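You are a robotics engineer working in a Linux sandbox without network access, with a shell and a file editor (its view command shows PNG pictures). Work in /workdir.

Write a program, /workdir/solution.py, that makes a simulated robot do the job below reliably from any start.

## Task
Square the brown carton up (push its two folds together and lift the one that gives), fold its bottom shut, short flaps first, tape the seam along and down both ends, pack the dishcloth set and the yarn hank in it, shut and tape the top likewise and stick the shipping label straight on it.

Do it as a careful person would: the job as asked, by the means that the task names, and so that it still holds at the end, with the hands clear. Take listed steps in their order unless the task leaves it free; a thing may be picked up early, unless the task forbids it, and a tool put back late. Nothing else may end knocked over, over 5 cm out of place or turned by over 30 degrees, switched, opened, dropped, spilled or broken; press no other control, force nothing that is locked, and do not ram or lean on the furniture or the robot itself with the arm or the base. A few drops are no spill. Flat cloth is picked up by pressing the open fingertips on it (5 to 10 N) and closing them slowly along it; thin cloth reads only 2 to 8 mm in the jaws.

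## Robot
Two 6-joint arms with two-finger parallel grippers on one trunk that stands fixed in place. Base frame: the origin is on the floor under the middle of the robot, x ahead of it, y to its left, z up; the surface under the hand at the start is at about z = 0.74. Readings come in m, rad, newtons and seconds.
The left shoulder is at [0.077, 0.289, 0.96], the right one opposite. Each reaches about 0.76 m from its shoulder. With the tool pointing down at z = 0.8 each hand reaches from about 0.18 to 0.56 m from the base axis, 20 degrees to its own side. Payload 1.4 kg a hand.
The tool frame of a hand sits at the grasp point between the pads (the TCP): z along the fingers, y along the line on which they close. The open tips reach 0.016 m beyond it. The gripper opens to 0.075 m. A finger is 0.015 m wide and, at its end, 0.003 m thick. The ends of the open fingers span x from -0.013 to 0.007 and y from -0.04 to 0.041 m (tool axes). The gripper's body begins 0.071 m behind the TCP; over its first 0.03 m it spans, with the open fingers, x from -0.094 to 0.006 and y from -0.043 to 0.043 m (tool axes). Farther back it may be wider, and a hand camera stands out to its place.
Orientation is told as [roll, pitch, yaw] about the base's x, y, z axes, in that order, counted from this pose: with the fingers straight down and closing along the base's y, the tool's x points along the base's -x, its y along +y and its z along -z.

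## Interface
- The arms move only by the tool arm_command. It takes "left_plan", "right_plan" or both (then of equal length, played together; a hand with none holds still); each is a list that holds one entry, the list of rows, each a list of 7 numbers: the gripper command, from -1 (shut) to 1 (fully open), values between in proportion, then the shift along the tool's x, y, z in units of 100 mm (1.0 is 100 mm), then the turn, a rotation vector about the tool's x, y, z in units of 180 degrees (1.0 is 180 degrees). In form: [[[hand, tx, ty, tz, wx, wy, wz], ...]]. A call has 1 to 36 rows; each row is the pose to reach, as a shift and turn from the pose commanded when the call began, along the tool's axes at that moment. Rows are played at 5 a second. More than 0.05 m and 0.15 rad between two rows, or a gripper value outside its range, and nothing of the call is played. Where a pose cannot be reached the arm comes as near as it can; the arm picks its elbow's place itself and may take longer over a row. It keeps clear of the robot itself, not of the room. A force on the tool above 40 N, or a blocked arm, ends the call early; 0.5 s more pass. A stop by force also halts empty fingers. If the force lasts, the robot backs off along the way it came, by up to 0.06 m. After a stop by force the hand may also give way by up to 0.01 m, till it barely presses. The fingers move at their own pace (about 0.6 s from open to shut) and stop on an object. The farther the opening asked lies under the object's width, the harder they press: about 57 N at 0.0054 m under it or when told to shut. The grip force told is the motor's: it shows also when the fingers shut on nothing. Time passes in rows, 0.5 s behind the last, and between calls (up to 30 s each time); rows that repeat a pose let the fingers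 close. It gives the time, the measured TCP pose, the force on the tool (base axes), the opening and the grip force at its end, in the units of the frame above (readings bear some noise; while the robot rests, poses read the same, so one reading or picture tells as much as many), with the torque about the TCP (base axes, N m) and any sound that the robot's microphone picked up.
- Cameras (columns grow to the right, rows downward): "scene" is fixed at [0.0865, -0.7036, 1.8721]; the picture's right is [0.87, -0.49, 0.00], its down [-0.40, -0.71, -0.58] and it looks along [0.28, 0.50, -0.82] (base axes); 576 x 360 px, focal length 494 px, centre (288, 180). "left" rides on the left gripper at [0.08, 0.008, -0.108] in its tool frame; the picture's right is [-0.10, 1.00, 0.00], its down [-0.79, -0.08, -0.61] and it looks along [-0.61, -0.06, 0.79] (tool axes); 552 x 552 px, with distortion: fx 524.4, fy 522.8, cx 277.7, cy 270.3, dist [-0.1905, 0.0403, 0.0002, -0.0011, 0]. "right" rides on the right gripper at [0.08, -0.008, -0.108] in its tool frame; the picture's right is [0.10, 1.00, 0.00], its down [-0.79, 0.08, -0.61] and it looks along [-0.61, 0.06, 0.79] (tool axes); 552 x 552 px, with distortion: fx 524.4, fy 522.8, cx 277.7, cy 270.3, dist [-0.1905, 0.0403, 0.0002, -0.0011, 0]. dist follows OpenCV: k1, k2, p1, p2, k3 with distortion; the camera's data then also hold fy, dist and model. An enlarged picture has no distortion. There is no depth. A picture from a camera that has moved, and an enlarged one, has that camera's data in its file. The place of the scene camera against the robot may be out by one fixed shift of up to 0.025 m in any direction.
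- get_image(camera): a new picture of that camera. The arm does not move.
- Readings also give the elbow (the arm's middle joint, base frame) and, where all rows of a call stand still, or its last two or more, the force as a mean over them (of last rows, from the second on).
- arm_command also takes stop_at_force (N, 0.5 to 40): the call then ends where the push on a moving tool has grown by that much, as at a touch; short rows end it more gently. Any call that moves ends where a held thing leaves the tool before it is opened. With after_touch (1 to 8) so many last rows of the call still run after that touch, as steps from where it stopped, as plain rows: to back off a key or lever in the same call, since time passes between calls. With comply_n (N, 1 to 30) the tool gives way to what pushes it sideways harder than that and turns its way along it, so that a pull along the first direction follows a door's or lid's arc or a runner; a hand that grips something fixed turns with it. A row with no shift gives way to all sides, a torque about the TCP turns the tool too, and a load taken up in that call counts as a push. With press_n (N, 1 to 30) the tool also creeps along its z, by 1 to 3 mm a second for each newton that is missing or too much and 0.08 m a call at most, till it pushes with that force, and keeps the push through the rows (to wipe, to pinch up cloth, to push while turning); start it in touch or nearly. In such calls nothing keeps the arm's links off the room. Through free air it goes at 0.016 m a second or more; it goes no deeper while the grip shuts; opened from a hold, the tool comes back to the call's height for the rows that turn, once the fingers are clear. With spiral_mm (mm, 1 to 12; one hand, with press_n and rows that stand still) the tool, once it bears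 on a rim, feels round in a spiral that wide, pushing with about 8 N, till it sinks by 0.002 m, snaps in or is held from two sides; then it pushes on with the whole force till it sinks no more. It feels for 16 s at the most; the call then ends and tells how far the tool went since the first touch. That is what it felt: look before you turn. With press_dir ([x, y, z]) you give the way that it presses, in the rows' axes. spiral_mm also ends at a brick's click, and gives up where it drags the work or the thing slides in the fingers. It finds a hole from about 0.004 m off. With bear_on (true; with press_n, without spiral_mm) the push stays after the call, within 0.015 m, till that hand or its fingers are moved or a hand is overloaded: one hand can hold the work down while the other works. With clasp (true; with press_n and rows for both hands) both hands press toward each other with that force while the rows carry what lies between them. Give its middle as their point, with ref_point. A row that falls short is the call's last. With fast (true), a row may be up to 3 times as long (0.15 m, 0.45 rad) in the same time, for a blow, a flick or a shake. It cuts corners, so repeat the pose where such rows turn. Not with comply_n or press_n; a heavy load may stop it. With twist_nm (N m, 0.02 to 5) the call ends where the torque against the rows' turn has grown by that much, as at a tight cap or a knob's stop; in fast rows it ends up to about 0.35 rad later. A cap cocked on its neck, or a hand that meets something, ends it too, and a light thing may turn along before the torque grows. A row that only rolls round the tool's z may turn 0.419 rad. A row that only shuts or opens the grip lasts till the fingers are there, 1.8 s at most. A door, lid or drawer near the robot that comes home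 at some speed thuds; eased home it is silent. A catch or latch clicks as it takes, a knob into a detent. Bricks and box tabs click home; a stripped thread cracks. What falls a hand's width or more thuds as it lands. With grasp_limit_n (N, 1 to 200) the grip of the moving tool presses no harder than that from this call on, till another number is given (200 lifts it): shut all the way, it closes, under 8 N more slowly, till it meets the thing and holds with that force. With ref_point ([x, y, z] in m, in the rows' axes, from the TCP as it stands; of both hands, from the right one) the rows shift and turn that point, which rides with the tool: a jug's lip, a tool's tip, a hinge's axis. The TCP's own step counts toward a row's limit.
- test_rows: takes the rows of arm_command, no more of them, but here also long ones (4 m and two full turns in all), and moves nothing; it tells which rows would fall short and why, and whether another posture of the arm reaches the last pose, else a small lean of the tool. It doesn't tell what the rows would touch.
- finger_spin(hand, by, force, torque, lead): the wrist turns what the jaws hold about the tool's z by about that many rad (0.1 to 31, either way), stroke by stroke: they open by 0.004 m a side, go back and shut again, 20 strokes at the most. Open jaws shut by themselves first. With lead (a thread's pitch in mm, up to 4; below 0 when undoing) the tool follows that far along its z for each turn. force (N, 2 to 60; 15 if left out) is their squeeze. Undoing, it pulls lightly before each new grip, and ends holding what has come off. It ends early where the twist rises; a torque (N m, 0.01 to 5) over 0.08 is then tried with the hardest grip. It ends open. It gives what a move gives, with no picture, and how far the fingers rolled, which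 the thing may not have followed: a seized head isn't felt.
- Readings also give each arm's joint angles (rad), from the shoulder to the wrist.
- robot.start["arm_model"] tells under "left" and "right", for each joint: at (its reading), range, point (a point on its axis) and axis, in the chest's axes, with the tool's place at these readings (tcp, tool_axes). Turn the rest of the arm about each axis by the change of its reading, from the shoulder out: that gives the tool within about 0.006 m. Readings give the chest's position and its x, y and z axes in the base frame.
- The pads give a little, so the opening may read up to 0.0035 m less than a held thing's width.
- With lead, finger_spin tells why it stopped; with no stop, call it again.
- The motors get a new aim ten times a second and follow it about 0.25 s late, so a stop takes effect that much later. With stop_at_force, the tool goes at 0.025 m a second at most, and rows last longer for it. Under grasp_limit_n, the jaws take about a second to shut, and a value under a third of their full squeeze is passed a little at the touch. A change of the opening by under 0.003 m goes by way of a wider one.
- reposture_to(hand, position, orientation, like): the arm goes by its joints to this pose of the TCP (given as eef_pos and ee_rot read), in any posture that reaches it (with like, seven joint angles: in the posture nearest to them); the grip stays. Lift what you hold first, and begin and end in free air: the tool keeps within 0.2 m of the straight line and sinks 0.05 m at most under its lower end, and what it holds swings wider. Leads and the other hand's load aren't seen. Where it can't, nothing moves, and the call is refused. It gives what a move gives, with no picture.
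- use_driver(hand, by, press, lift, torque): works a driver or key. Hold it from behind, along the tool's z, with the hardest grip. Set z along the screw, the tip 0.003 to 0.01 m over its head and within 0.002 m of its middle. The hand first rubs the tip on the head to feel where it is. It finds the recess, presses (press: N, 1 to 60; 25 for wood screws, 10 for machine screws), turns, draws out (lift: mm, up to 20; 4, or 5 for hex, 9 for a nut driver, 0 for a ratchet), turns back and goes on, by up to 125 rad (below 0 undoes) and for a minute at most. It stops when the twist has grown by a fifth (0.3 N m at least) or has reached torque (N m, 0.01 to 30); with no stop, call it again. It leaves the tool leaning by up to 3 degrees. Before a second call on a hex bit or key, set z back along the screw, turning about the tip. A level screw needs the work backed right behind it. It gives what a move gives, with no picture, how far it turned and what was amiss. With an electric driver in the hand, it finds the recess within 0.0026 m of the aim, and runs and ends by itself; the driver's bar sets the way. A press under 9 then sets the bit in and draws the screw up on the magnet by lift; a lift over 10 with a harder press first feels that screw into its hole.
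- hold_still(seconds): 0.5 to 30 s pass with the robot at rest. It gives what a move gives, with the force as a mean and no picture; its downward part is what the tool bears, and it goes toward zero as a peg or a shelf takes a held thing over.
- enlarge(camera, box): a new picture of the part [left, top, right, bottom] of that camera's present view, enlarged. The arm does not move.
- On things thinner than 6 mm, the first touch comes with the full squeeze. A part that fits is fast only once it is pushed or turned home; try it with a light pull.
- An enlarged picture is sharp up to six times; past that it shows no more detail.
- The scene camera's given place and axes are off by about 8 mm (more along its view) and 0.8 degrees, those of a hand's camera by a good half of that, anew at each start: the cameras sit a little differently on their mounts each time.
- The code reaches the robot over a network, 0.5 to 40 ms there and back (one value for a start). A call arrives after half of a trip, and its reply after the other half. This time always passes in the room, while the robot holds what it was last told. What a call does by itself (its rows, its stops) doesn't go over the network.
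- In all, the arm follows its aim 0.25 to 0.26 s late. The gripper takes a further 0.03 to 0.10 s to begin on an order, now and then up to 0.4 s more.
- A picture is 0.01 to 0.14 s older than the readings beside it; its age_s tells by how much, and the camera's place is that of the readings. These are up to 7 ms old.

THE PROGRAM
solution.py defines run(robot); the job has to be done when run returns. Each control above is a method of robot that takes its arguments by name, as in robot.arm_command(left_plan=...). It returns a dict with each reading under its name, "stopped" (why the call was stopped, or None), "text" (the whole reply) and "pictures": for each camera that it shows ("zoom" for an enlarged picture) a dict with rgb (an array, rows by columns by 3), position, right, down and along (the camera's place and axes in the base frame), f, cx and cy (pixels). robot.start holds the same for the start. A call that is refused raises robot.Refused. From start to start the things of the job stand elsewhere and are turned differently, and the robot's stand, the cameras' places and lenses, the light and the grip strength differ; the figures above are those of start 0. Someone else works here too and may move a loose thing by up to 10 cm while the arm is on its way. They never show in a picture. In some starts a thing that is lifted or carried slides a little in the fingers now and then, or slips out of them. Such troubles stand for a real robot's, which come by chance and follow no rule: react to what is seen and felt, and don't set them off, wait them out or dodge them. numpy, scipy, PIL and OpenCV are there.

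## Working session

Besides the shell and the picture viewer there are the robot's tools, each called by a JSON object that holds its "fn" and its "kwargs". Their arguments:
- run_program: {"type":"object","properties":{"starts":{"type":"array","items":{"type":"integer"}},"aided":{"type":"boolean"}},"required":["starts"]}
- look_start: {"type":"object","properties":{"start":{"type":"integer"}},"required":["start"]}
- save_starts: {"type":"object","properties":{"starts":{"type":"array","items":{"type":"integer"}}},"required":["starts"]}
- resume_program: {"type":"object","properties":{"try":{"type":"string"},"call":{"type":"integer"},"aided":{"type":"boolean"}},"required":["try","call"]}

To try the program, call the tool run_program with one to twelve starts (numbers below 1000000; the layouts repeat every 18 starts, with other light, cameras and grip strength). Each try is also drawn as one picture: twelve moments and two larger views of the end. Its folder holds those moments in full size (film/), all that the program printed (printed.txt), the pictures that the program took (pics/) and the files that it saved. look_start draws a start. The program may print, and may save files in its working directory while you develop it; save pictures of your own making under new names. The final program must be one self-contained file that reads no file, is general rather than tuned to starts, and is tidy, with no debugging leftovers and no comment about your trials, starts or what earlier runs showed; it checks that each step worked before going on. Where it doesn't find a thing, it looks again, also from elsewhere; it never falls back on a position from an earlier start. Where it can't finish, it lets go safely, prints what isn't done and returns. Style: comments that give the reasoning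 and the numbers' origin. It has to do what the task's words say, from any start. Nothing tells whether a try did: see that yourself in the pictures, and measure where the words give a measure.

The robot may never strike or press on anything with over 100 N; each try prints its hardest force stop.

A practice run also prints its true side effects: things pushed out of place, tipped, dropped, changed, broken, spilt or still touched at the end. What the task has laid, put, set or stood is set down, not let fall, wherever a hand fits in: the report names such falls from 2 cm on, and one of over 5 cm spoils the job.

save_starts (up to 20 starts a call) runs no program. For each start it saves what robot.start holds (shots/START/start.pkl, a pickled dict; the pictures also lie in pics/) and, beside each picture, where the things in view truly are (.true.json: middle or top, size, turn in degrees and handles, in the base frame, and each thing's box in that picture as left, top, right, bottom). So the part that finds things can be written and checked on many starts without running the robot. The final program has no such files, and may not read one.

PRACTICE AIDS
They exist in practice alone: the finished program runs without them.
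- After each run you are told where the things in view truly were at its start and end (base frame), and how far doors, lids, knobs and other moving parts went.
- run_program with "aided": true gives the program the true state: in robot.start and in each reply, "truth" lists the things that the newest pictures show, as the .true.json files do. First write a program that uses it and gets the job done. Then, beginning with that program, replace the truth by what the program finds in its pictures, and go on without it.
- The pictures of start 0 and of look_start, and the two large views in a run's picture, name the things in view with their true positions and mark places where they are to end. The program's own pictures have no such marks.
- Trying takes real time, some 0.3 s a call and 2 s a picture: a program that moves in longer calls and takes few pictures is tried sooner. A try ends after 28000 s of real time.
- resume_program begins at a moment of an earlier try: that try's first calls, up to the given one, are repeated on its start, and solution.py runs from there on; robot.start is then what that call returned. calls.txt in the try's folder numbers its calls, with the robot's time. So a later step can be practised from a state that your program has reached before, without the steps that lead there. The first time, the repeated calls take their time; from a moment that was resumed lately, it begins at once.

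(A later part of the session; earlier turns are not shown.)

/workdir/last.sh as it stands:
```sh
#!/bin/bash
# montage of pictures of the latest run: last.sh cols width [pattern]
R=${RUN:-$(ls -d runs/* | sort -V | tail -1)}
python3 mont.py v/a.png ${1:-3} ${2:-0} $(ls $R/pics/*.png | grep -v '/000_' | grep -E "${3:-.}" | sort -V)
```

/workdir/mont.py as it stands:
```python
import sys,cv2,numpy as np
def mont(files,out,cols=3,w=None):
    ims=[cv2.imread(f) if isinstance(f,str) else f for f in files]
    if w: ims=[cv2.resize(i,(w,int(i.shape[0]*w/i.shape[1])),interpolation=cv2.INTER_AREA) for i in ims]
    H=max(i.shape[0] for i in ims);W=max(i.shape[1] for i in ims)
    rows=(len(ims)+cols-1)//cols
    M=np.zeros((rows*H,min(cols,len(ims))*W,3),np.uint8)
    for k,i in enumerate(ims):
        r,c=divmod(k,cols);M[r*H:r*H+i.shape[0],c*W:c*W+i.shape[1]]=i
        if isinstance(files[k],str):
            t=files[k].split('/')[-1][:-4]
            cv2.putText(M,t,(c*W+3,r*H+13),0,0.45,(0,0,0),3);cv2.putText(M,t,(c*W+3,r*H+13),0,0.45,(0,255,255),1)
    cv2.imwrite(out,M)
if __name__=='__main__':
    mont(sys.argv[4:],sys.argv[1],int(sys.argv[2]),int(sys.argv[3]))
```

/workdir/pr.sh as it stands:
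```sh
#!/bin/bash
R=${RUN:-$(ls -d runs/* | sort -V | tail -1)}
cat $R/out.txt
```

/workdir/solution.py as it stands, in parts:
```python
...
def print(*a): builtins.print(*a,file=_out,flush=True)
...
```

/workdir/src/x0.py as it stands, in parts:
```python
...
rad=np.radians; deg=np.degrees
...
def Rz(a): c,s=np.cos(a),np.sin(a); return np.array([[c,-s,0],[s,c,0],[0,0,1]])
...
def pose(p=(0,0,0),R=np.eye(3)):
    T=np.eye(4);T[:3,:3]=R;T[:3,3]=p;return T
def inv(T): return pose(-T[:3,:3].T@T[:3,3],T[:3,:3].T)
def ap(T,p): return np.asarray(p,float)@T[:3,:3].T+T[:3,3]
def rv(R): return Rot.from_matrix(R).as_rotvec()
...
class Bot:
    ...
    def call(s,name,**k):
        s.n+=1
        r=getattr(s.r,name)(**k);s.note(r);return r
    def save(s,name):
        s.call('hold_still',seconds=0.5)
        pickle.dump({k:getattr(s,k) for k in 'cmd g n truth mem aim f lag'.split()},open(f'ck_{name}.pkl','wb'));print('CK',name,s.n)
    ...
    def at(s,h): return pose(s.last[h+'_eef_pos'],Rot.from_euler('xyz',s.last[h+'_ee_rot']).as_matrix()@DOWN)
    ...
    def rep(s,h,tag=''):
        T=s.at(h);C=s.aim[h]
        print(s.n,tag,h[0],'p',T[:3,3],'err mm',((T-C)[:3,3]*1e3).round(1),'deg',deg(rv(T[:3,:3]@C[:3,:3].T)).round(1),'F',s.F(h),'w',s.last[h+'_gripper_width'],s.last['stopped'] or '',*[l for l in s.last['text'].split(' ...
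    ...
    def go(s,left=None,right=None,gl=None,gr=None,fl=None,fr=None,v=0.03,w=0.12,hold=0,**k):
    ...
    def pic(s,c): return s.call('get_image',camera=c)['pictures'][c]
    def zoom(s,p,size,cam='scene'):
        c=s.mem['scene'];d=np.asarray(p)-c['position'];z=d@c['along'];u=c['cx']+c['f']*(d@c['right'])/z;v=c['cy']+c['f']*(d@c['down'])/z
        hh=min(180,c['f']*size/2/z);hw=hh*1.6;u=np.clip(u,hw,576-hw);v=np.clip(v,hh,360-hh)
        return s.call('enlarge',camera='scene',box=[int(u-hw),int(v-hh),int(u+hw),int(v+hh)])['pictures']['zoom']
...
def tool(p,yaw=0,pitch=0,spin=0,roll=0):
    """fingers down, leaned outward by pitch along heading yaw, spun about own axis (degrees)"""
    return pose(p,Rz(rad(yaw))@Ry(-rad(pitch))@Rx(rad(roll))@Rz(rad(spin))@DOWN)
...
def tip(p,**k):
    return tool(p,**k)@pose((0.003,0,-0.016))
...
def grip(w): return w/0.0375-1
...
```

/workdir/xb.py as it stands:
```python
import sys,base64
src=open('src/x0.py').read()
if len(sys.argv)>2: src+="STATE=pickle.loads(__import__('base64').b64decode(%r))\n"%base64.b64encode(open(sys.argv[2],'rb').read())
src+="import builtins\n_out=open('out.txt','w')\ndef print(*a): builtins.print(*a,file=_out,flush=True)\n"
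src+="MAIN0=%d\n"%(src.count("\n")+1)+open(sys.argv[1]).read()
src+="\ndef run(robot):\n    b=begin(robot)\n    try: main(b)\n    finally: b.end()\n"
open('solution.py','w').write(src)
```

View /workdir/v/a.png

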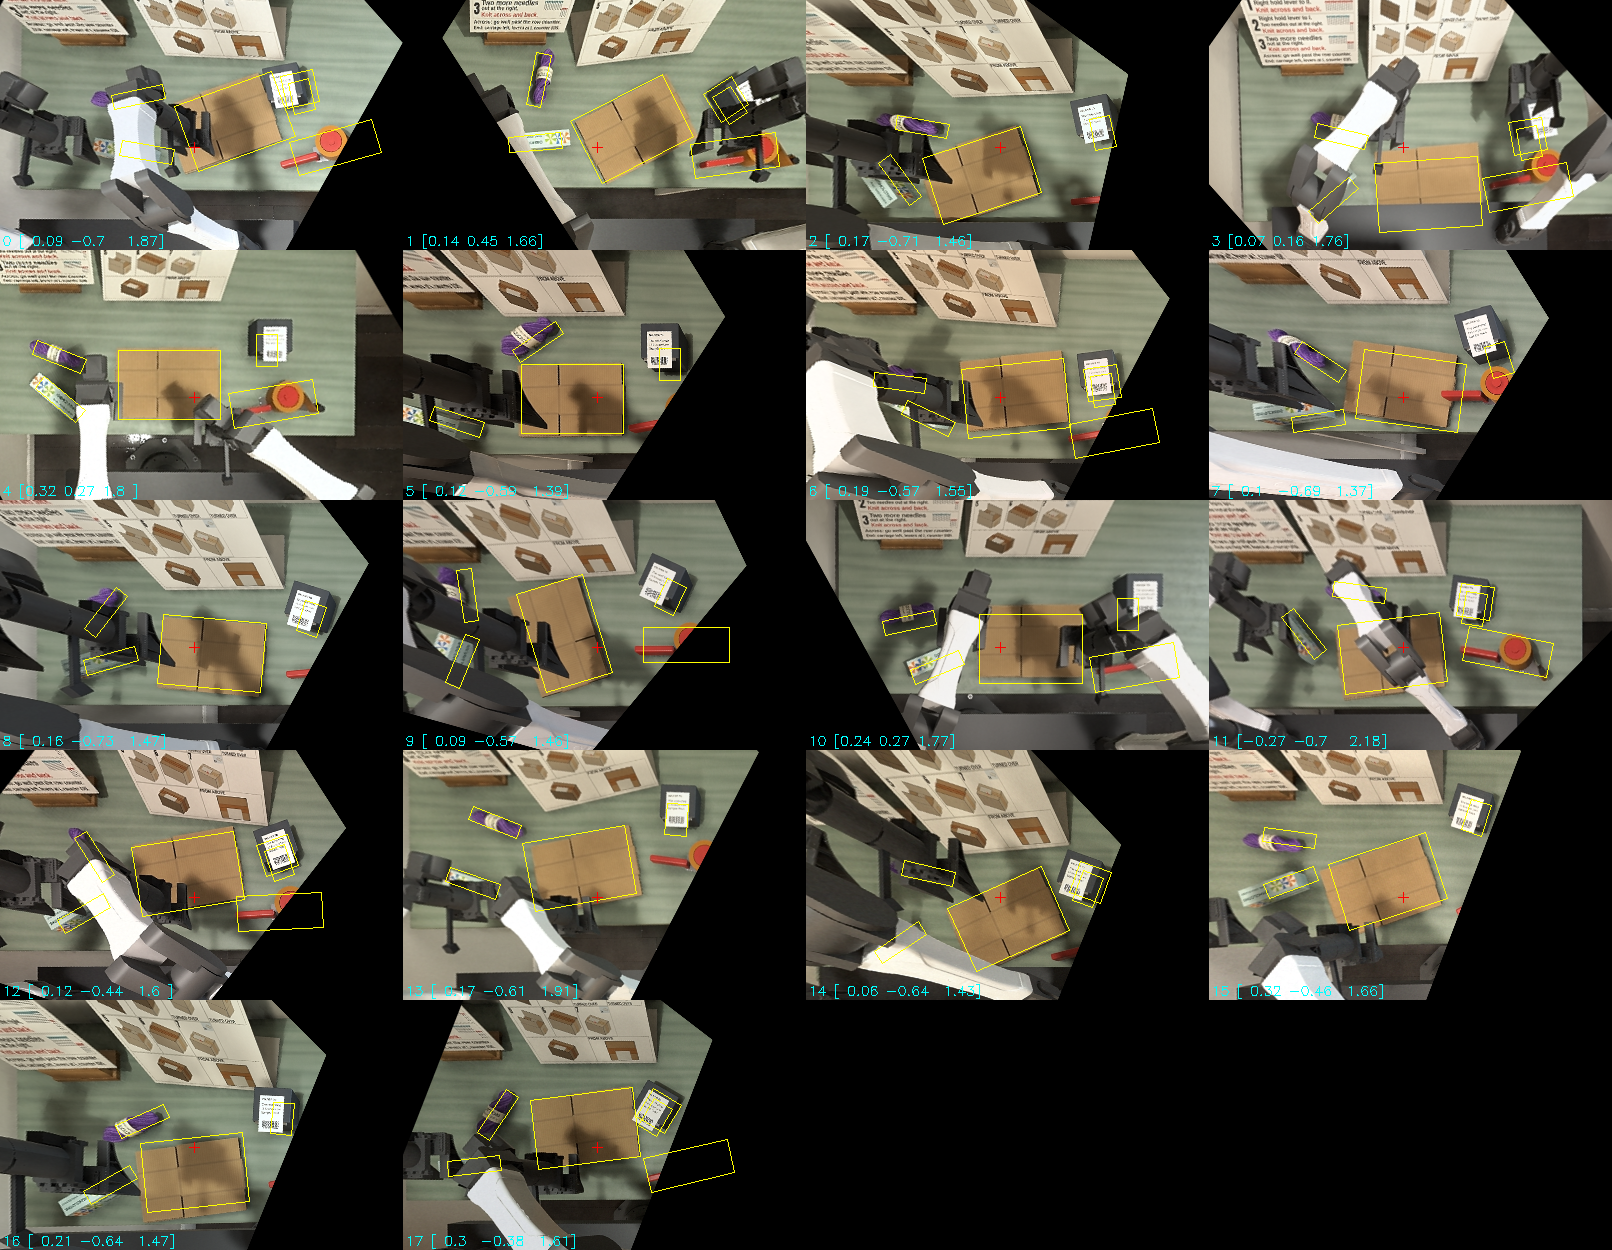

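```bash
cd /workdir && cat > exp/e15.py <<'E'
def test(b,h,Ts,g=None):
    I=inv(b.cmd[h])
    r=b.call('test_rows',**{h+'_plan':[[[float(b.g[h] if g is None else g),*((I@T)[:3,3]*10).tolist(),*(rv((I@T)[:3,:3])/np.pi).tolist()] for T in Ts]]})
    return r['text']
def lab(b,tag):
    t=b.truth['shipping label'];print(b.n,tag,{k:v for k,v in t.items() if k not in('name','box')},b.last['right_gripper_width'],[l for l in b.last['text'].split('\n') if 'heard' in l],b.last['stopped'])
def main(b):
    # hand shape: right camera looks at left hand
    b.go(tool((.36,.16,.92),yaw=0),tool((.36,-.25,1.0),yaw=50,pitch=45),gl=1,gr=1)
    b.go(right=tool((.36,-.16,1.09),yaw=90,pitch=62))
    b.pic('right');b.go(left=tool((.36,.16,.92),yaw=-90));b.pic('right');b.go(gl=-1,hold=3);b.pic('right')
    b.go(left=tool((.36,.16,.92),yaw=90));b.pic('right')
    b.go(tool((.33,.3,.98)),tool((.33,-.3,.98)))
    for sp,z in((90,.76),(90,.85),(0,.76),(0,.85)):
      for y in(-.45,-.3,-.1):
        xs=np.arange(.30,.1,-.01)
        print(sp,z,y,test(b,'right',[tool((x,y,z),spin=sp+deg(np.arctan2(y+.3,.2))*.5) for x in xs])[:260].replace('\n','|'))
    b.pic('scene');t=b.truth['shipping label'];print(b.truth.get('label feeder'));yaw=t['yaw']+90
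    Lf=pose(t['centre'],Rz(rad(yaw)))
    P=lambda x,z=0,p=62:Lf@tool((x,0,z),pitch=p,spin=90)
    b.go(right=P(-.11,.06),gr=grip(.03));b.pic('right');b.zoom(t['centre'],.2)
    b.go(right=[P(-.08,0.002),P(-.056,0.002)],v=.008,hold=2);b.pic('right');lab(b,'at');b.rep('right')
    b.save('l0')
    b.go(gr=-1,hold=4);b.pic('right');b.zoom(t['centre'],.2);lab(b,'shut')
    b.go(right=P(-.066,.02),v=.005);b.zoom(t['centre'],.2);lab(b,'up');b.rep('right')
    b.go(right=P(-.09,.12),v=.01);b.zoom(ap(Lf,(-.03,0,.08)),.25);b.pic('right');lab(b,'up');b.rep('right')
    b.save('l1')
E
python3 xb.py exp/e15.py
```

```text
(no output)
```

{"fn": "run_program", "kwargs": {"starts": [13], "aided": true}}

```text
start 13: the program ran to its end; ended at 36 s after 38 calls; force stops 0; side effects: parcel label is still touched; picture: runs/038_start13/film.png
truly, at the start (base frame, m): brown carton middle [0.51, 0.138, 0.742], turned -80.0 degrees; dishcloth set middle [0.47, 0.448, 0.765], turned -109.0 degrees; brown carton inside top [0.466, 0.13, 0.818], turned -80.0 degrees; yarn hank middle [0.689, 0.369, 0.766], turned -112.0 degrees; shipping label middle [0.699, -0.285, 0.815], turned -94.0 degrees; brown carton left bottom flap middle [0.42, 0.158, 0.748], turned to 0.0 degrees (shut 90.0, open 0.0); brown carton front bottom flap middle [0.423, 0.123, 0.742], turned to 0.0 degrees (shut 90.0, open 0.0); brown carton back bottom flap middle [0.449, -0.025, 0.751], turned to 0.0 degrees (shut 90.0, open 0.0); brown carton right bottom flap middle [0.458, -0.059, 0.744], turned to -0.0 degrees (shut 90.0, open 0.0); brown carton left wall middle [0.504, 0.173, 0.748], turned to 2.0 degrees (shut 90.0, open 0.0); brown carton back wall middle [0.536, -0.009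, 0.751], turned to 178.0 degrees (shut 90.0, open 0.0); brown carton left top flap middle [0.588, 0.187, 0.748], turned to 0.0 degrees (shut 90.0, open 0.0); brown carton front top flap middle [0.598, 0.154, 0.742], turned to 0.0 degrees (shut 90.0, open 0.0); brown carton back top flap middle [0.624, 0.006, 0.751], turned to 0.0 degrees (shut 90.0, open 0.0)
truly, at the end (base frame, m): brown carton middle [0.51, 0.138, 0.742], turned -80.0 degrees; dishcloth set middle [0.47, 0.448, 0.765], turned -109.0 degrees; brown carton inside top [0.466, 0.13, 0.818], turned -80.0 degrees; yarn hank middle [0.689, 0.369, 0.766], turned -112.0 degrees; shipping label middle [0.652, -0.286, 0.892], turned -91.0 degrees; red tape gun middle [0.545, -0.332, 0.769], turned -99.0 degrees; label feeder middle [0.725, -0.287, 0.777], turned -93.0 degrees; brown carton left bottom flap middle [0.42, 0.158, 0.748], turned to 0.0 degrees (shut 90.0, open 0.0); brown carton right wall middle [0.542, -0.044, 0.744], turned to 2.0 degrees (shut 90.0, open 0.0); brown carton right top flap middle [0.626, -0.029, 0.744], turned to -0.0 degrees (shut 90.0, open 0.0); brown carton front bottom flap middle [0.423, 0.123, 0.742], turned to 0.0 degrees (shut 90.0, open 0.0); brown carton left wall middle [0.504, 0.173, 0.748], turned to 2.0 degrees (shut 90.0, open 0.0); brown carton back wall middle [0.536, -0.009, 0.751], turned to 178.0 degrees (shut 90.0, open 0.0); brown carton back top flap middle [0.624, 0.006, 0.751], turned to 0.0 degrees (shut 90.0, open 0.0); brown carton back bottom flap middle [0.449, -0.025, 0.751], turned to 0.0 degrees (shut 90.0, open 0.0); brown carton left top flap middle [0.588, 0.187, 0.748], turned to 0.0 degrees (shut 90.0, open 0.0)
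truly, parts that move: brown carton left bottom flap turns from 90 (shut) to 0 (open) degrees: 0 at the start, 0 to 0 on the way, 0 at the end; brown carton front bottom flap turns from 90 (shut) to 0 (open) degrees: 0 at the start, 0 to 0 on the way, 0 at the end; brown carton back bottom flap turns from 90 (shut) to 0 (open) degrees: 0 at the start, 0 to 0 on the way, 0 at the end; brown carton right bottom flap turns from 90 (shut) to 0 (open) degrees: -0 at the start, -0 to -0 on the way, -0 at the end; brown carton left wall turns from 90 (shut) to 0 (open) degrees: 2 at the start, 2 to 2 on the way, 2 at the end; brown carton back wall turns from 90 (shut) to 0 (open) degrees: 178 at the start, 178 to 178 on the way, 178 at the end; brown carton left top flap turns from 90 (shut) to 0 (open) degrees: 0 at the start, 0 to 0 on the way, 0 at the end; brown carton front top flap turns from 90 (shut) to 0 (open) degrees: 0 at the start, 0 to 0 on the way, 0 at the end
```

```bash
cd /workdir && ./pr.sh | cut -c1-330; ./last.sh 4 400 'right'
```

```text
90 0.76 -0.45 right hand would fall short: row 9, 10, 11, 12, 13, 14, 15, 16, 17, 18, 19, 20 (row 9: the arm would meet the robot's body; short by 0.006 m and 0.0 rad; no clear posture reaches the last pose from here)
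90 0.76 -0.3 right hand would fall short: row 9, 10, 11, 12, 13, 14, 15, 16, 17, 18, 19, 20 (row 9: the arm would meet the robot's body; short by 0.009 m and 0.0 rad; no clear posture reaches the last pose from here)
90 0.76 -0.1 right hand would fall short: row 6, 7, 8, 9, 10, 11, 12, 13, 14, 15, 16, 17, 18, 19, 20 (row 6: the arm would meet the robot's body; short by 0.008 m and 0.0 rad; no clear posture reaches the last pose from here)
90 0.85 -0.45 right hand would fall short: row 11, 12, 13, 14, 15, 16, 17, 18, 19, 20 (row 11: the arm would meet the robot's body; short by 0.005 m and 0.0 rad; no clear posture reaches the last pose from here)
90 0.85 -0.3 right hand would fall short: row 11, 12, 13, 14, 15, 16, 17, 18, 19, 20 (row 11: the arm would meet the robot's body; short by 0.008 m and 0.0 rad; no clear posture reaches the last pose from here)
90 0.85 -0.1 right hand would fall short: row 10, 11, 12, 13, 14, 15, 16, 17, 18, 19, 20 (row 10: the arm would meet the robot's body; short by 0.005 m and 0.0 rad; no clear posture reaches the last pose from here)
0 0.76 -0.45 right hand would fall short: row 15, 16, 17, 18, 19, 20 (row 15: the arm would meet the robot's body; short by 0.005 m and 0.0 rad; no clear posture reaches the last pose from here)
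0 0.76 -0.3 right hand would fall short: row 11, 12, 13, 14, 15, 16, 17, 18, 19, 20 (row 11: the arm would meet the robot's body; short by 0.007 m and 0.0 rad; no clear posture reaches the last pose from here)
0 0.76 -0.1 right hand would fall short: row 12, 13, 14, 15, 16, 17, 18, 19, 20 (row 12: the arm would meet the robot's body; short by 0.005 m and 0.0 rad; no clear posture reaches the last pose from here)
0 0.85 -0.45 right hand would fall short: row 16, 17, 18, 19, 20 (row 16: the arm would meet the robot's body; short by 0.01 m and 0.0 rad; no clear posture reaches the last pose from here)
0 0.85 -0.3 right hand would fall short: row 9, 10, 11, 12, 13, 14, 15, 16, 17, 18, 19, 20 (row 9: the arm would meet the robot's body; short by 0.009 m and 0.0 rad; no clear posture reaches the last pose from here)
0 0.85 -0.1 right hand would fall short: row 13, 14, 15, 16, 17, 18, 19, 20 (row 13: the arm would meet the robot's body; short by 0.008 m and 0.0 rad; no clear posture reaches the last pose from here)
{'name': 'label feeder', 'centre': [0.725, -0.287, 0.777], 'size': [0.12, 0.118, 0.075], 'yaw': -94.0, 'tilt': 0, 'foot_top_z': [0.74, 0.815]}
28 at {'centre': [0.699, -0.285, 0.815], 'size': [0.076, 0.114, 0.0], 'yaw': -94.0, 'tilt': 0, 'foot_top_z': [0.814, 0.816]} 0.0296 [] None
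28  r p [ 0.6426 -0.2805  0.8187] err mm [-0.5  0.6  1.7] deg [ 0.1 -0.2  0. ] F [-1.8  0.2  1.2] w 0.0296 
CK l0 29
32 shut {'centre': [0.703, -0.284, 0.824], 'size': [0.076, 0.114, 0.0], 'yaw': -92.0, 'tilt': 1, 'foot_top_z': [0.815, 0.833]} 0.0003 [] None
34 up {'centre': [0.69, -0.286, 0.824], 'size': [0.076, 0.114, 0.0], 'yaw': -92.0, 'tilt': 1, 'foot_top_z': [0.815, 0.834]} 0.0003 [] None
34  r p [ 0.6344 -0.2813  0.8351] err mm [ 1.2 -0.9  0.1] deg [ 0.6 -0.6 -0.2] F [ 3.5  0.8 -2. ] w 0.0003 
37 up {'centre': [0.652, -0.286, 0.892], 'size': [0.076, 0.114, 0.0], 'yaw': -91.0, 'tilt': 42, 'foot_top_z': [0.855, 0.929]} 0.0003 [] None
37  r p [ 0.6081 -0.2794  0.929 ] err mm [-1.1 -0.7 -6. ] deg [ 0.   0.7 -0.2] F [ 1.3  0.2 -0.3] w 0.0003 
CK l1 38
```

View /workdir/v/a.png

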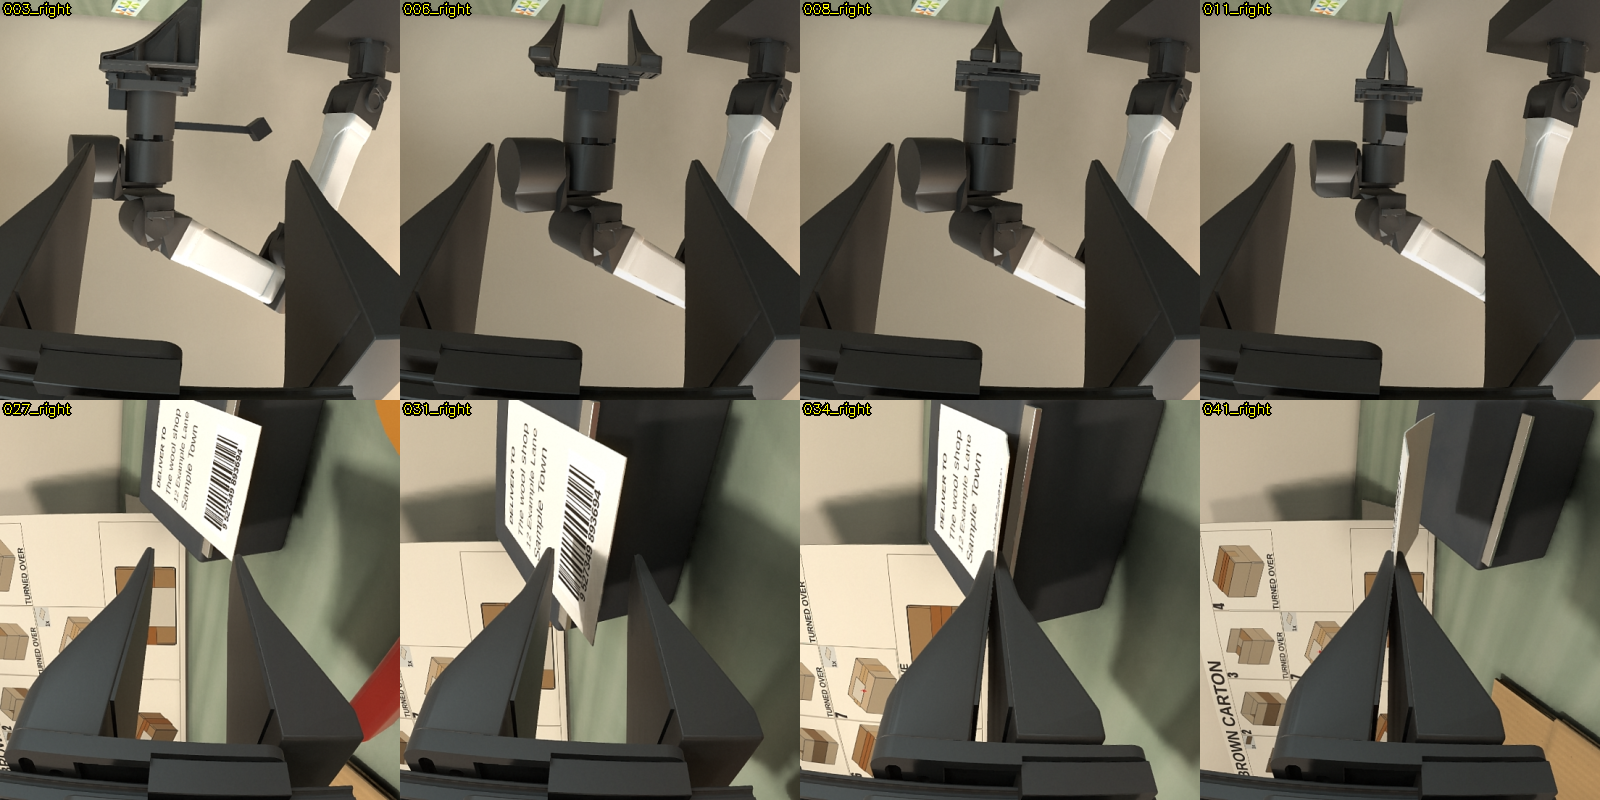

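```bash
cd /workdir && tail -4 runs/038_start13/calls.txt | cut -c1-100; cat > exp/e16.py <<'E'
def lab(b,tag):
    t=b.truth['shipping label'];print(b.n,tag,{k:v for k,v in t.items() if k not in('name','box','size')},b.last['right_gripper_width'],[l for l in b.last['text'].split('\n') if 'heard' in l],b.last['stopped'])
def main(b):
    Lf=pose((.5,.0,TZ+.012),Rz(rad(50)))
    P=lambda x,z=0,p=58:Lf@tool((x,0,z),pitch=p,spin=90)
    Z=lambda:b.zoom(ap(Lf,(0,0,.02)),.2)
    b.go(right=P(-.056,.15));b.pic('right');lab(b,'over')
    for z in (.09,.07,.05,.035,.02):
        b.go(right=P(-.056,z),v=.006);lab(b,z)
    b.pic('right')
    Q=lambda x,z:tip(ap(Lf,(x,0,z)),yaw=-40,pitch=35)
    b.go(left=Q(.03,.08),gl=grip(.04));b.pic('left')
    b.save('l2')
    b.go(left=Q(.03,0),fl=(0,0,-6),v=.008,hold=3);b.pic('left');lab(b,'pressed')
    b.go(gr=grip(.015),hold=3);b.pic('left');lab(b,'open')
    b.go(right=P(-.10,.035),v=.006);b.pic('left');lab(b,'back')
    b.go(left=Q(.03,.08));b.pic('left');b.pic('right');lab(b,'end')
E
python3 xb.py exp/e16.py runs/038_start13/ck_l1.pkl
```

```text
35 34.5 s arm_command
36 34.5 s enlarge
37 34.5 s get_image
38 35.6 s hold_still
```

{"fn": "resume_program", "kwargs": {"try": "038_start13", "call": 38, "aided": true}}

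```text
start 13: the program ran to its end; ended at 58 s after 20 calls; force stops 0; side effects: none; picture: runs/039_start13/film.png
truly, at the start (base frame, m): brown carton middle [0.51, 0.138, 0.742], turned -80.0 degrees; dishcloth set middle [0.47, 0.448, 0.765], turned -109.0 degrees; brown carton inside top [0.466, 0.13, 0.818], turned -80.0 degrees; yarn hank middle [0.689, 0.369, 0.766], turned -112.0 degrees; shipping label middle [0.699, -0.285, 0.815], turned -94.0 degrees; brown carton left bottom flap middle [0.42, 0.158, 0.748], turned to 0.0 degrees (shut 90.0, open 0.0); brown carton front bottom flap middle [0.423, 0.123, 0.742], turned to 0.0 degrees (shut 90.0, open 0.0); brown carton back bottom flap middle [0.449, -0.025, 0.751], turned to 0.0 degrees (shut 90.0, open 0.0); brown carton right bottom flap middle [0.458, -0.059, 0.744], turned to -0.0 degrees (shut 90.0, open 0.0); brown carton left wall middle [0.504, 0.173, 0.748], turned to 2.0 degrees (shut 90.0, open 0.0); brown carton back wall middle [0.536, -0.009, 0.751], turned to 178.0 degrees (shut 90.0, open 0.0); brown carton left top flap middle [0.588, 0.187, 0.748], turned to 0.0 degrees (shut 90.0, open 0.0); brown carton front top flap middle [0.598, 0.154, 0.742], turned to 0.0 degrees (shut 90.0, open 0.0); brown carton back top flap middle [0.624, 0.006, 0.751], turned to 0.0 degrees (shut 90.0, open 0.0)
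truly, at the end (base frame, m): dishcloth set middle [0.47, 0.448, 0.765], turned -109.0 degrees; brown carton inside top [0.474, 0.131, 0.818], turned -80.0 degrees; yarn hank middle [0.689, 0.369, 0.766], turned -112.0 degrees; shipping label middle [0.509, -0.003, 0.753], turned -37.0 degrees; brown carton right bottom flap middle [0.465, -0.058, 0.744], turned to -0.0 degrees (shut 90.0, open 0.0); brown carton back bottom flap middle [0.455, -0.024, 0.751], turned to 0.4 degrees (shut 90.0, open 0.0); brown carton back wall middle [0.543, -0.009, 0.751], turned to 178.0 degrees (shut 90.0, open 0.0); brown carton back top flap middle [0.631, 0.006, 0.751], turned to 0.0 degrees (shut 90.0, open 0.0); brown carton front bottom flap middle [0.431, 0.124, 0.742], turned to 0.4 degrees (shut 90.0, open 0.0); brown carton left wall middle [0.512, 0.173, 0.748], turned to 2.0 degrees (shut 90.0, open 0.0); brown carton left bottom flap middle [0.429, 0.159, 0.748], turned to -0.1 degrees (shut 90.0, open 0.0); brown carton left top flap middle [0.596, 0.187, 0.748], turned to 0.0 degrees (shut 90.0, open 0.0); red tape gun middle [0.545, -0.332, 0.769], turned -99.0 degrees; carton leaflet middle [0.875, 0.025, 0.873], turned -78.0 degrees; label feeder middle [0.725, -0.287, 0.777], turned -93.0 degrees
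truly, parts that move: brown carton left bottom flap turns from 90 (shut) to 0 (open) degrees: 0 at the start, -0.1 to 0 on the way, -0.1 at the end; brown carton front bottom flap turns from 90 (shut) to 0 (open) degrees: 0 at the start, 0 to 0.5 on the way, 0.4 at the end; brown carton back bottom flap turns from 90 (shut) to 0 (open) degrees: 0 at the start, 0 to 0.5 on the way, 0.4 at the end; brown carton right bottom flap turns from 90 (shut) to 0 (open) degrees: -0 at the start, -0 to -0 on the way, -0 at the end; brown carton left wall turns from 90 (shut) to 0 (open) degrees: 2 at the start, 2 to 2 on the way, 2 at the end; brown carton back wall turns from 90 (shut) to 0 (open) degrees: 178 at the start, 178 to 178 on the way, 178 at the end; brown carton left top flap turns from 90 (shut) to 0 (open) degrees: 0 at the start, 0 to 0 on the way, 0 at the end; brown carton front top flap turns from 90 (shut) to 0 (open) degrees: 0 at the start, 0 to 0 on the way, 0 at the end
```

```bash
cd /workdir && ./pr.sh | cut -c1-200; ./last.sh 4 400 'right|left'
```

```text
40 over {'centre': [0.497, -0.013, 0.86], 'yaw': -37.0, 'tilt': 45, 'foot_top_z': [0.821, 0.899]} 0.0003 [] None
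41 0.09 {'centre': [0.496, -0.012, 0.798], 'yaw': -37.0, 'tilt': 47, 'foot_top_z': [0.758, 0.838]} 0.0003 [] None
42 0.07 {'centre': [0.499, -0.006, 0.785], 'yaw': -37.0, 'tilt': 36, 'foot_top_z': [0.753, 0.818]} 0.0003 [] None
43 0.05 {'centre': [0.5, -0.003, 0.775], 'yaw': -37.0, 'tilt': 22, 'foot_top_z': [0.753, 0.796]} 0.0003 [] None
44 0.035 {'centre': [0.504, 0.0, 0.768], 'yaw': -37.0, 'tilt': 12, 'foot_top_z': [0.753, 0.784]} 0.0003 [] None
45 0.02 {'centre': [0.506, 0.003, 0.764], 'yaw': -37.0, 'tilt': 2, 'foot_top_z': [0.752, 0.775]} 0.0003 [] None
CK l2 49
51 pressed {'centre': [0.507, 0.002, 0.763], 'yaw': -37.0, 'tilt': 1, 'foot_top_z': [0.752, 0.774]} 0.0003 [] None
53 open {'centre': [0.509, -0.002, 0.759], 'yaw': -37.0, 'tilt': 1, 'foot_top_z': [0.752, 0.766]} 0.0153 [] None
55 back {'centre': [0.509, -0.003, 0.753], 'yaw': -37.0, 'tilt': 1, 'foot_top_z': [0.752, 0.754]} 0.0153 [] None
58 end {'centre': [0.509, -0.003, 0.753], 'yaw': -37.0, 'tilt': 0, 'foot_top_z': [0.752, 0.753]} 0.0153 [] None
```

View /workdir/v/a.png

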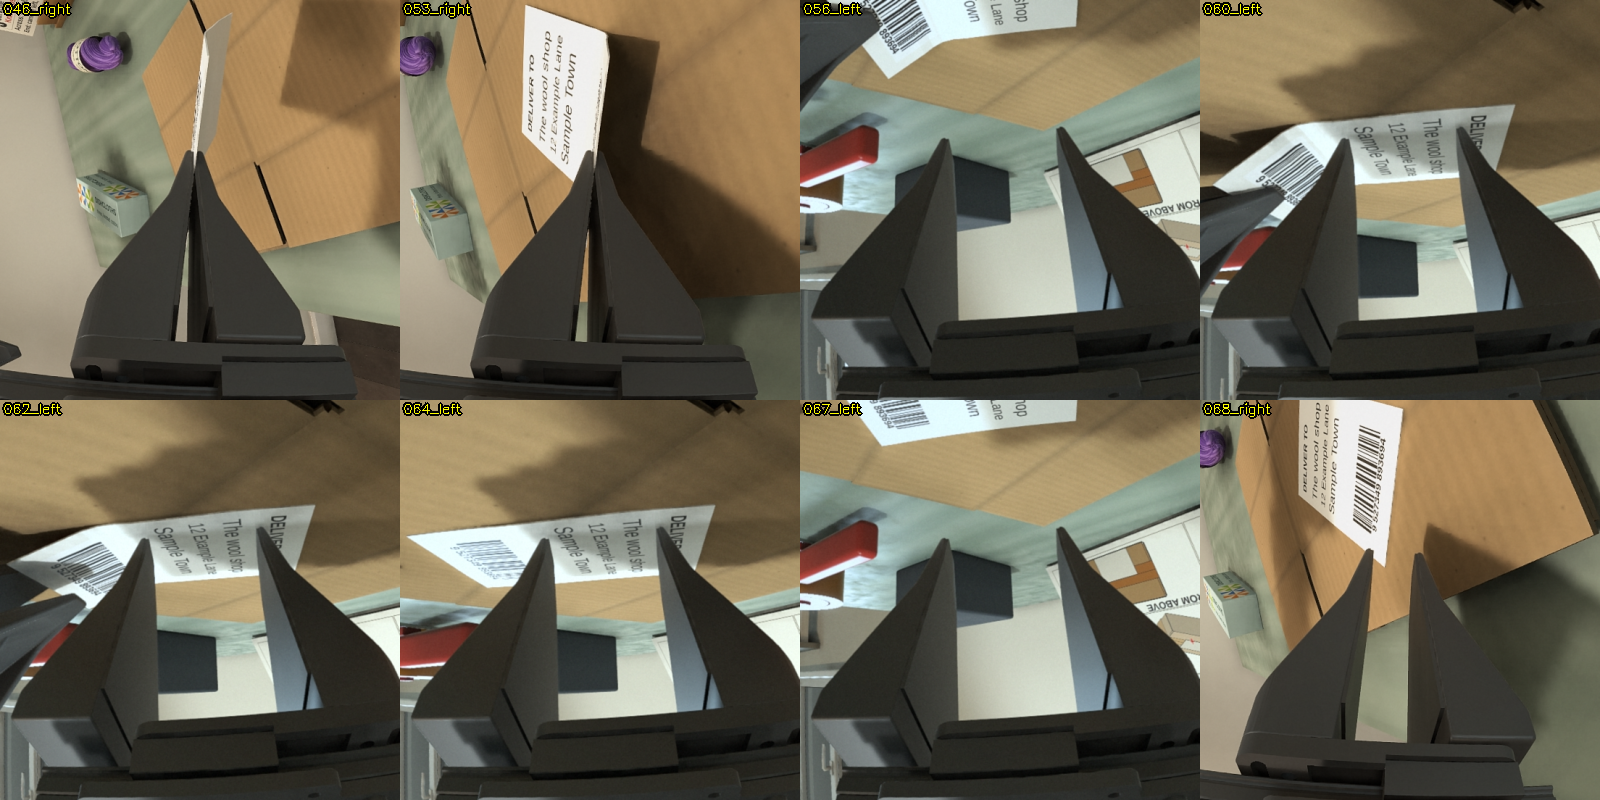

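```bash
cd /workdir
for d in runs/037_* runs/038* runs/039*; do echo $d $(stat -c %y $d/pics/* | sort | sed -n '1p;$p' | cut -c12-19) $(stat -c %y $d/film.png | cut -c12-19) $(tail -1 $d/calls.txt); done; stat -c %y exp/e14.py exp/e15.py exp/e16.py; ls runs/014_start4; cat runs/014_start4/out.txt runs/014_start4/printed.txt 2>/dev/null | cut -c1-170 | head -20; cat exp/e4.py
```

```text
runs/037_start0 00:00:00 00:00:00 00:00:00 41 39.5 s get_image
runs/037_start10 00:00:00 00:00:00 00:00:00 41 40.3 s get_image
runs/037_start13 00:00:00 00:00:00 00:00:00 41 41.5 s get_image
runs/037_start14 00:00:00 00:00:00 00:00:00 41 39.1 s get_image
runs/037_start2 00:00:00 00:00:00 00:00:00 41 40.9 s get_image
runs/038_start13 00:00:00 00:00:00 00:00:00 38 35.6 s hold_still
runs/039_start13 00:00:00 00:00:00 00:00:00 58 58.3 s get_image
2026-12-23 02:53:55.697174271 +0000
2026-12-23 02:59:13.201160012 +0000
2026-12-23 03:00:19.508998417 +0000
calls.txt
ck_sq.pkl
film
film.png
log.pkl
out.txt
pics
printed.txt
solution.py
0.0013153982450154738 9.999999999998725e-05
9 14 r p [ 0.4517 -0.0907  0.7834] err mm [-8.3  3.8 -3.9] deg [-0.5  1.4 -0.2] F [ -1.2 -12.2   0.3] w 0.0 
  carton [0.463, 0.164, 0.742] -91.0 0 wall [11.5, None] ('bottom', [0.0, None, 0.1, 0.0]) ('top', [0.0, None, 0.0, 0.0])
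10 25 r p [ 0.4532 -0.0885  0.8089] err mm [-6.8 -3.6 -5.5] deg [-1.2  1.3 -0.2] F [ 2.7 -7.1  0.3] w 0.0 
  carton [0.463, 0.164, 0.748] -91.0 3 wall [13.7, None] ('bottom', [0.0, None, 0.1, 0.0]) ('top', [0.0, None, 0.0, 0.0])
11 40 r p [ 0.4533 -0.0805  0.8461] err mm [ -6.7 -16.6  -1.3] deg [-3.8  1.4 -0.2] F [-4.5 -9.8  0.5] w 0.0 
  carton [0.463, 0.166, 0.76] -91.0 9 wall [13.3, None] ('bottom', [0.0, None, 0.1, 0.0]) ('top', [0.0, None, 0.0, 0.0])
12 60 r p [ 0.4469 -0.066   0.8752] err mm [-11.3 -40.8  -5.2] deg [-8.5  3.4 -0.6] F [ 3.9 -7.5  3.9] w 0.0 
  carton [0.461, 0.172, 0.768] -92.0 14 wall [13.8, None] ('bottom', [0.0, None, 0.0, 0.0]) ('top', [0.0, None, 0.0, 0.0])
13 90 r p [0.4556 0.0507 0.9038] err mm [-0.8  2.9  4.3] deg [ 0.3 -0.6  0.3] F [3.1 0.8 1.3] w 0.0 
  carton [0.463, 0.169, 0.744] -91.0 0 wall [89.8, None] ('bottom', [0.0, None, 0.1, 0.0]) ('top', [0.0, None, 0.1, 0.0])
CK sq 14
16 110 r p [0.451  0.0967 0.883 ] err mm [-4.5  2.3  2.7] deg [0.2 0.6 0.5] F [-2.  -4.2  0.4] w 0.0 
  carton [0.471, 0.168, 0.75] -94.0 3 wall [113.9, None] ('bottom', [0.0, None, 1.1, 0.0]) ('top', [0.0, None, 0.1, 0.0])
  carton [0.478, 0.167, 0.748] -92.0 3 wall [44.2, None] ('bottom', [0.0, None, 1.1, 0.0]) ('top', [0.0, None, 0.1, 0.0])
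  carton [0.478, 0.166, 0.748] -92.0 3 wall [44.2, None] ('bottom', [0.0, None, 1.1, 0.0]) ('top', [0.0, None, 0.1, 0.0])
  carton [0.474, 0.167, 0.749] -94.0 4 wall [96.1, None] ('bottom', [0.0, None, 1.0, 0.0]) ('top', [0.0, None, 0.1, 0.0])
20 130 r p [0.4508 0.1323 0.8616] err mm [-4.3 -3.3  6.2] deg [-0.5  1.1  0.1] F [-3.9 -7.3  1.4] w 0.0 
  carton [0.471, 0.167, 0.753] -95.0 5 wall [135.0, None] ('bottom', [0.0, None, 2.6, 0.0]) ('top', [3.2, None, 0.1, -0.6])
  carton [0.471, 0.161, 0.742] -95.0 0 wall [76.0, None] ('bottom', [0.0, None, 1.2, 0.0]) ('top', [1.1, None, 0.1, -0.6])
def main(b):
    x=0.463;y0=0
    L=lambda y,z,r:tip((x,y+y0,TZ+z),roll=-r)
    R=lambda y,z,r:tip((x-.005,y+y0,TZ+z),roll=r)
    def arc(a,r=.151,back=0): a=rad(a);return R(0.055-r*np.cos(a)-(.004+back)*np.sin(a),0.003+r*np.sin(a)-(.004+back)*np.cos(a),50)
    for a,f in ((14,26),(20,20),(28,14),(38,9),(50,5),(70,3),(90,2)):
        b.go(right=arc(a,.151-.01*a/90),v=0.007,fr=(0,f,0),fl=(0,-f,-2));b.rep('right',a);b.angles()
    b.save('b')
    b.go(right=[arc(a,.135) for a in (80,70,60,50)],v=0.01,fl=(0,0,-1));b.angles();b.zoom((x,0.1,0.8),0.4);b.angles()
    b.call('hold_still',seconds=3);b.angles()
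    for top in (105,120):
        b.go(right=arc(70,.13));
        b.go(right=[arc(a,.12) for a in np.linspace(80,top,5)],v=0.01);b.angles();b.rep('right',top)
        b.go(right=[arc(a,.12) for a in np.linspace(top,60,5)],v=0.015);b.angles()
    b.zoom((x,0.1,0.8),0.4)
```

```bash
cd /workdir && cat > /tmp/chroma.py <<'E'
import sys,glob;sys.path.insert(0,'/workdir')
import cv2,numpy as np
from mont import mont
fs=[f'shots/{n}/pics/000_scene.png' for n in(0,3,7,10,14,16)]+[f'shots/{n}/pics/000_right.png' for n in(0,3,6)]+[f'shots/{n}/pics/000_left.png' for n in(0,3,14)]+['runs/039_start13/pics/056_left.png','runs/038_start13/pics/000_left.png','runs/039_start13/pics/053_right.png','runs/038_start13/pics/027_right.png']+[f'runs/037_start2/pics/00{k}.png' for k in('2_scene','3_zoom','4_zoom','5_zoom')]
out=[]
for f in fs:
    im=cv2.imread(f);g=cv2.GaussianBlur(im,(0,0),1).astype(float);l=np.log(g+4)
    a=l[...,2]-l[...,1];b=l[...,1]-l[...,0]
    P=np.full((200,200,3),255,np.uint8)
    u=np.clip((a+.4)*125,0,199).astype(int);v=np.clip((1.1-b)*125,0,199).astype(int)
    H=np.zeros((200,200));np.add.at(H,(v,u),1);P[v,u]=g;P[H<12]=255
    for t in np.arange(-.4,1.3,.2):
        c=(0,0,0) if abs(t)<.01 else (220,220,220);P[::3,min(199,int((t+.4)*125))]=c;P[int(np.clip((1.1-t)*125,0,199)),::3]=c
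    out.append(np.hstack([cv2.resize(im,(200,200),interpolation=3),P]))
mont(out,'v/a.png',4)
E
python3 /tmp/chroma.py
```

```text
(no output)
```

View /workdir/v/a.png

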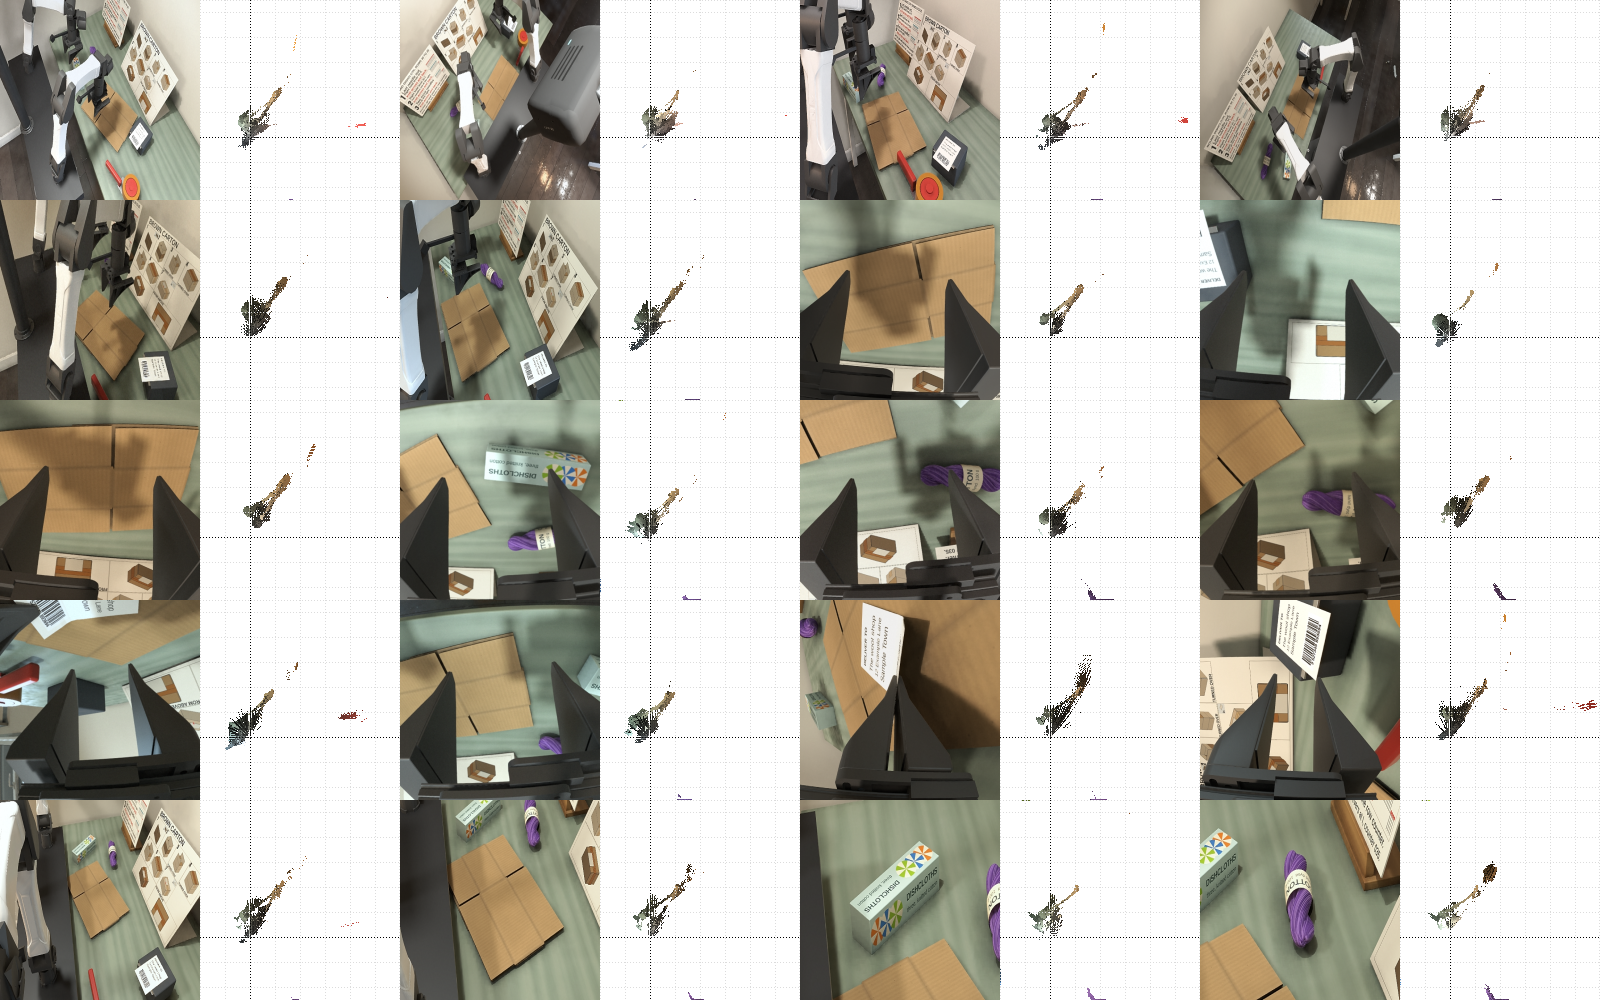

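```bash
cd /workdir && cat > /tmp/dish.py <<'E'
import sys,glob;sys.path.insert(0,'/workdir')
import cv2,numpy as np
from mont import mont
fs=[f'runs/037_start{n}/pics/004_zoom.png' for n in(0,2,10,13,14)]+[f'runs/037_start{n}/pics/012_left.png' for n in(2,13,14)]+['shots/0/pics/000_left.png','runs/037_start10/pics/016_left.png']
out=[]
for f in fs:
    im=cv2.imread(f);g=cv2.GaussianBlur(im.astype(np.float32),(0,0),1.5);l=np.log(g+4)
    a=l[...,2]-l[...,1];b=l[...,1]-l[...,0]
    t=(b-a>.14)&(a<0.02);a0,b0=np.median(a[t]),np.median(b[t]);print(f,a0.round(2),b0.round(2))
    C=np.clip(np.dstack([128-(b-b0)*900,128+0*a,128+(a-a0)*900]),0,255).astype(np.uint8)
    r=lambda x:cv2.resize(x,(300,220),interpolation=3)
    out.append(np.vstack([r(im),r(C)]))
mont(out,'v/a.png',5)
E
python3 /tmp/dish.py
```

```text
runs/037_start0/pics/004_zoom.png -0.08 0.13
runs/037_start2/pics/004_zoom.png -0.06 0.18
runs/037_start10/pics/004_zoom.png -0.04 0.15
runs/037_start13/pics/004_zoom.png -0.05 0.21
runs/037_start14/pics/004_zoom.png -0.05 0.22
runs/037_start2/pics/012_left.png 0.01 0.2
runs/037_start13/pics/012_left.png -0.13 0.11
runs/037_start14/pics/012_left.png -0.02 0.23
shots/0/pics/000_left.png -0.09 0.12[ WARN:0@0.263] global loadsave.cpp:275 findDecoder imread_('runs/037_start10/pics/016_left.png'): can't open/read file: check file path/integrity
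Traceback (most recent call last):
  File "/tmp/dish.py", line 7, in <module>
    im=cv2.imread(f);g=cv2.GaussianBlur(im.astype(np.float32),(0,0),1.5);l=np.log(g+4)
                                        ^^^^^^^^^
AttributeError: 'NoneType' object has no attribute 'astype'
```

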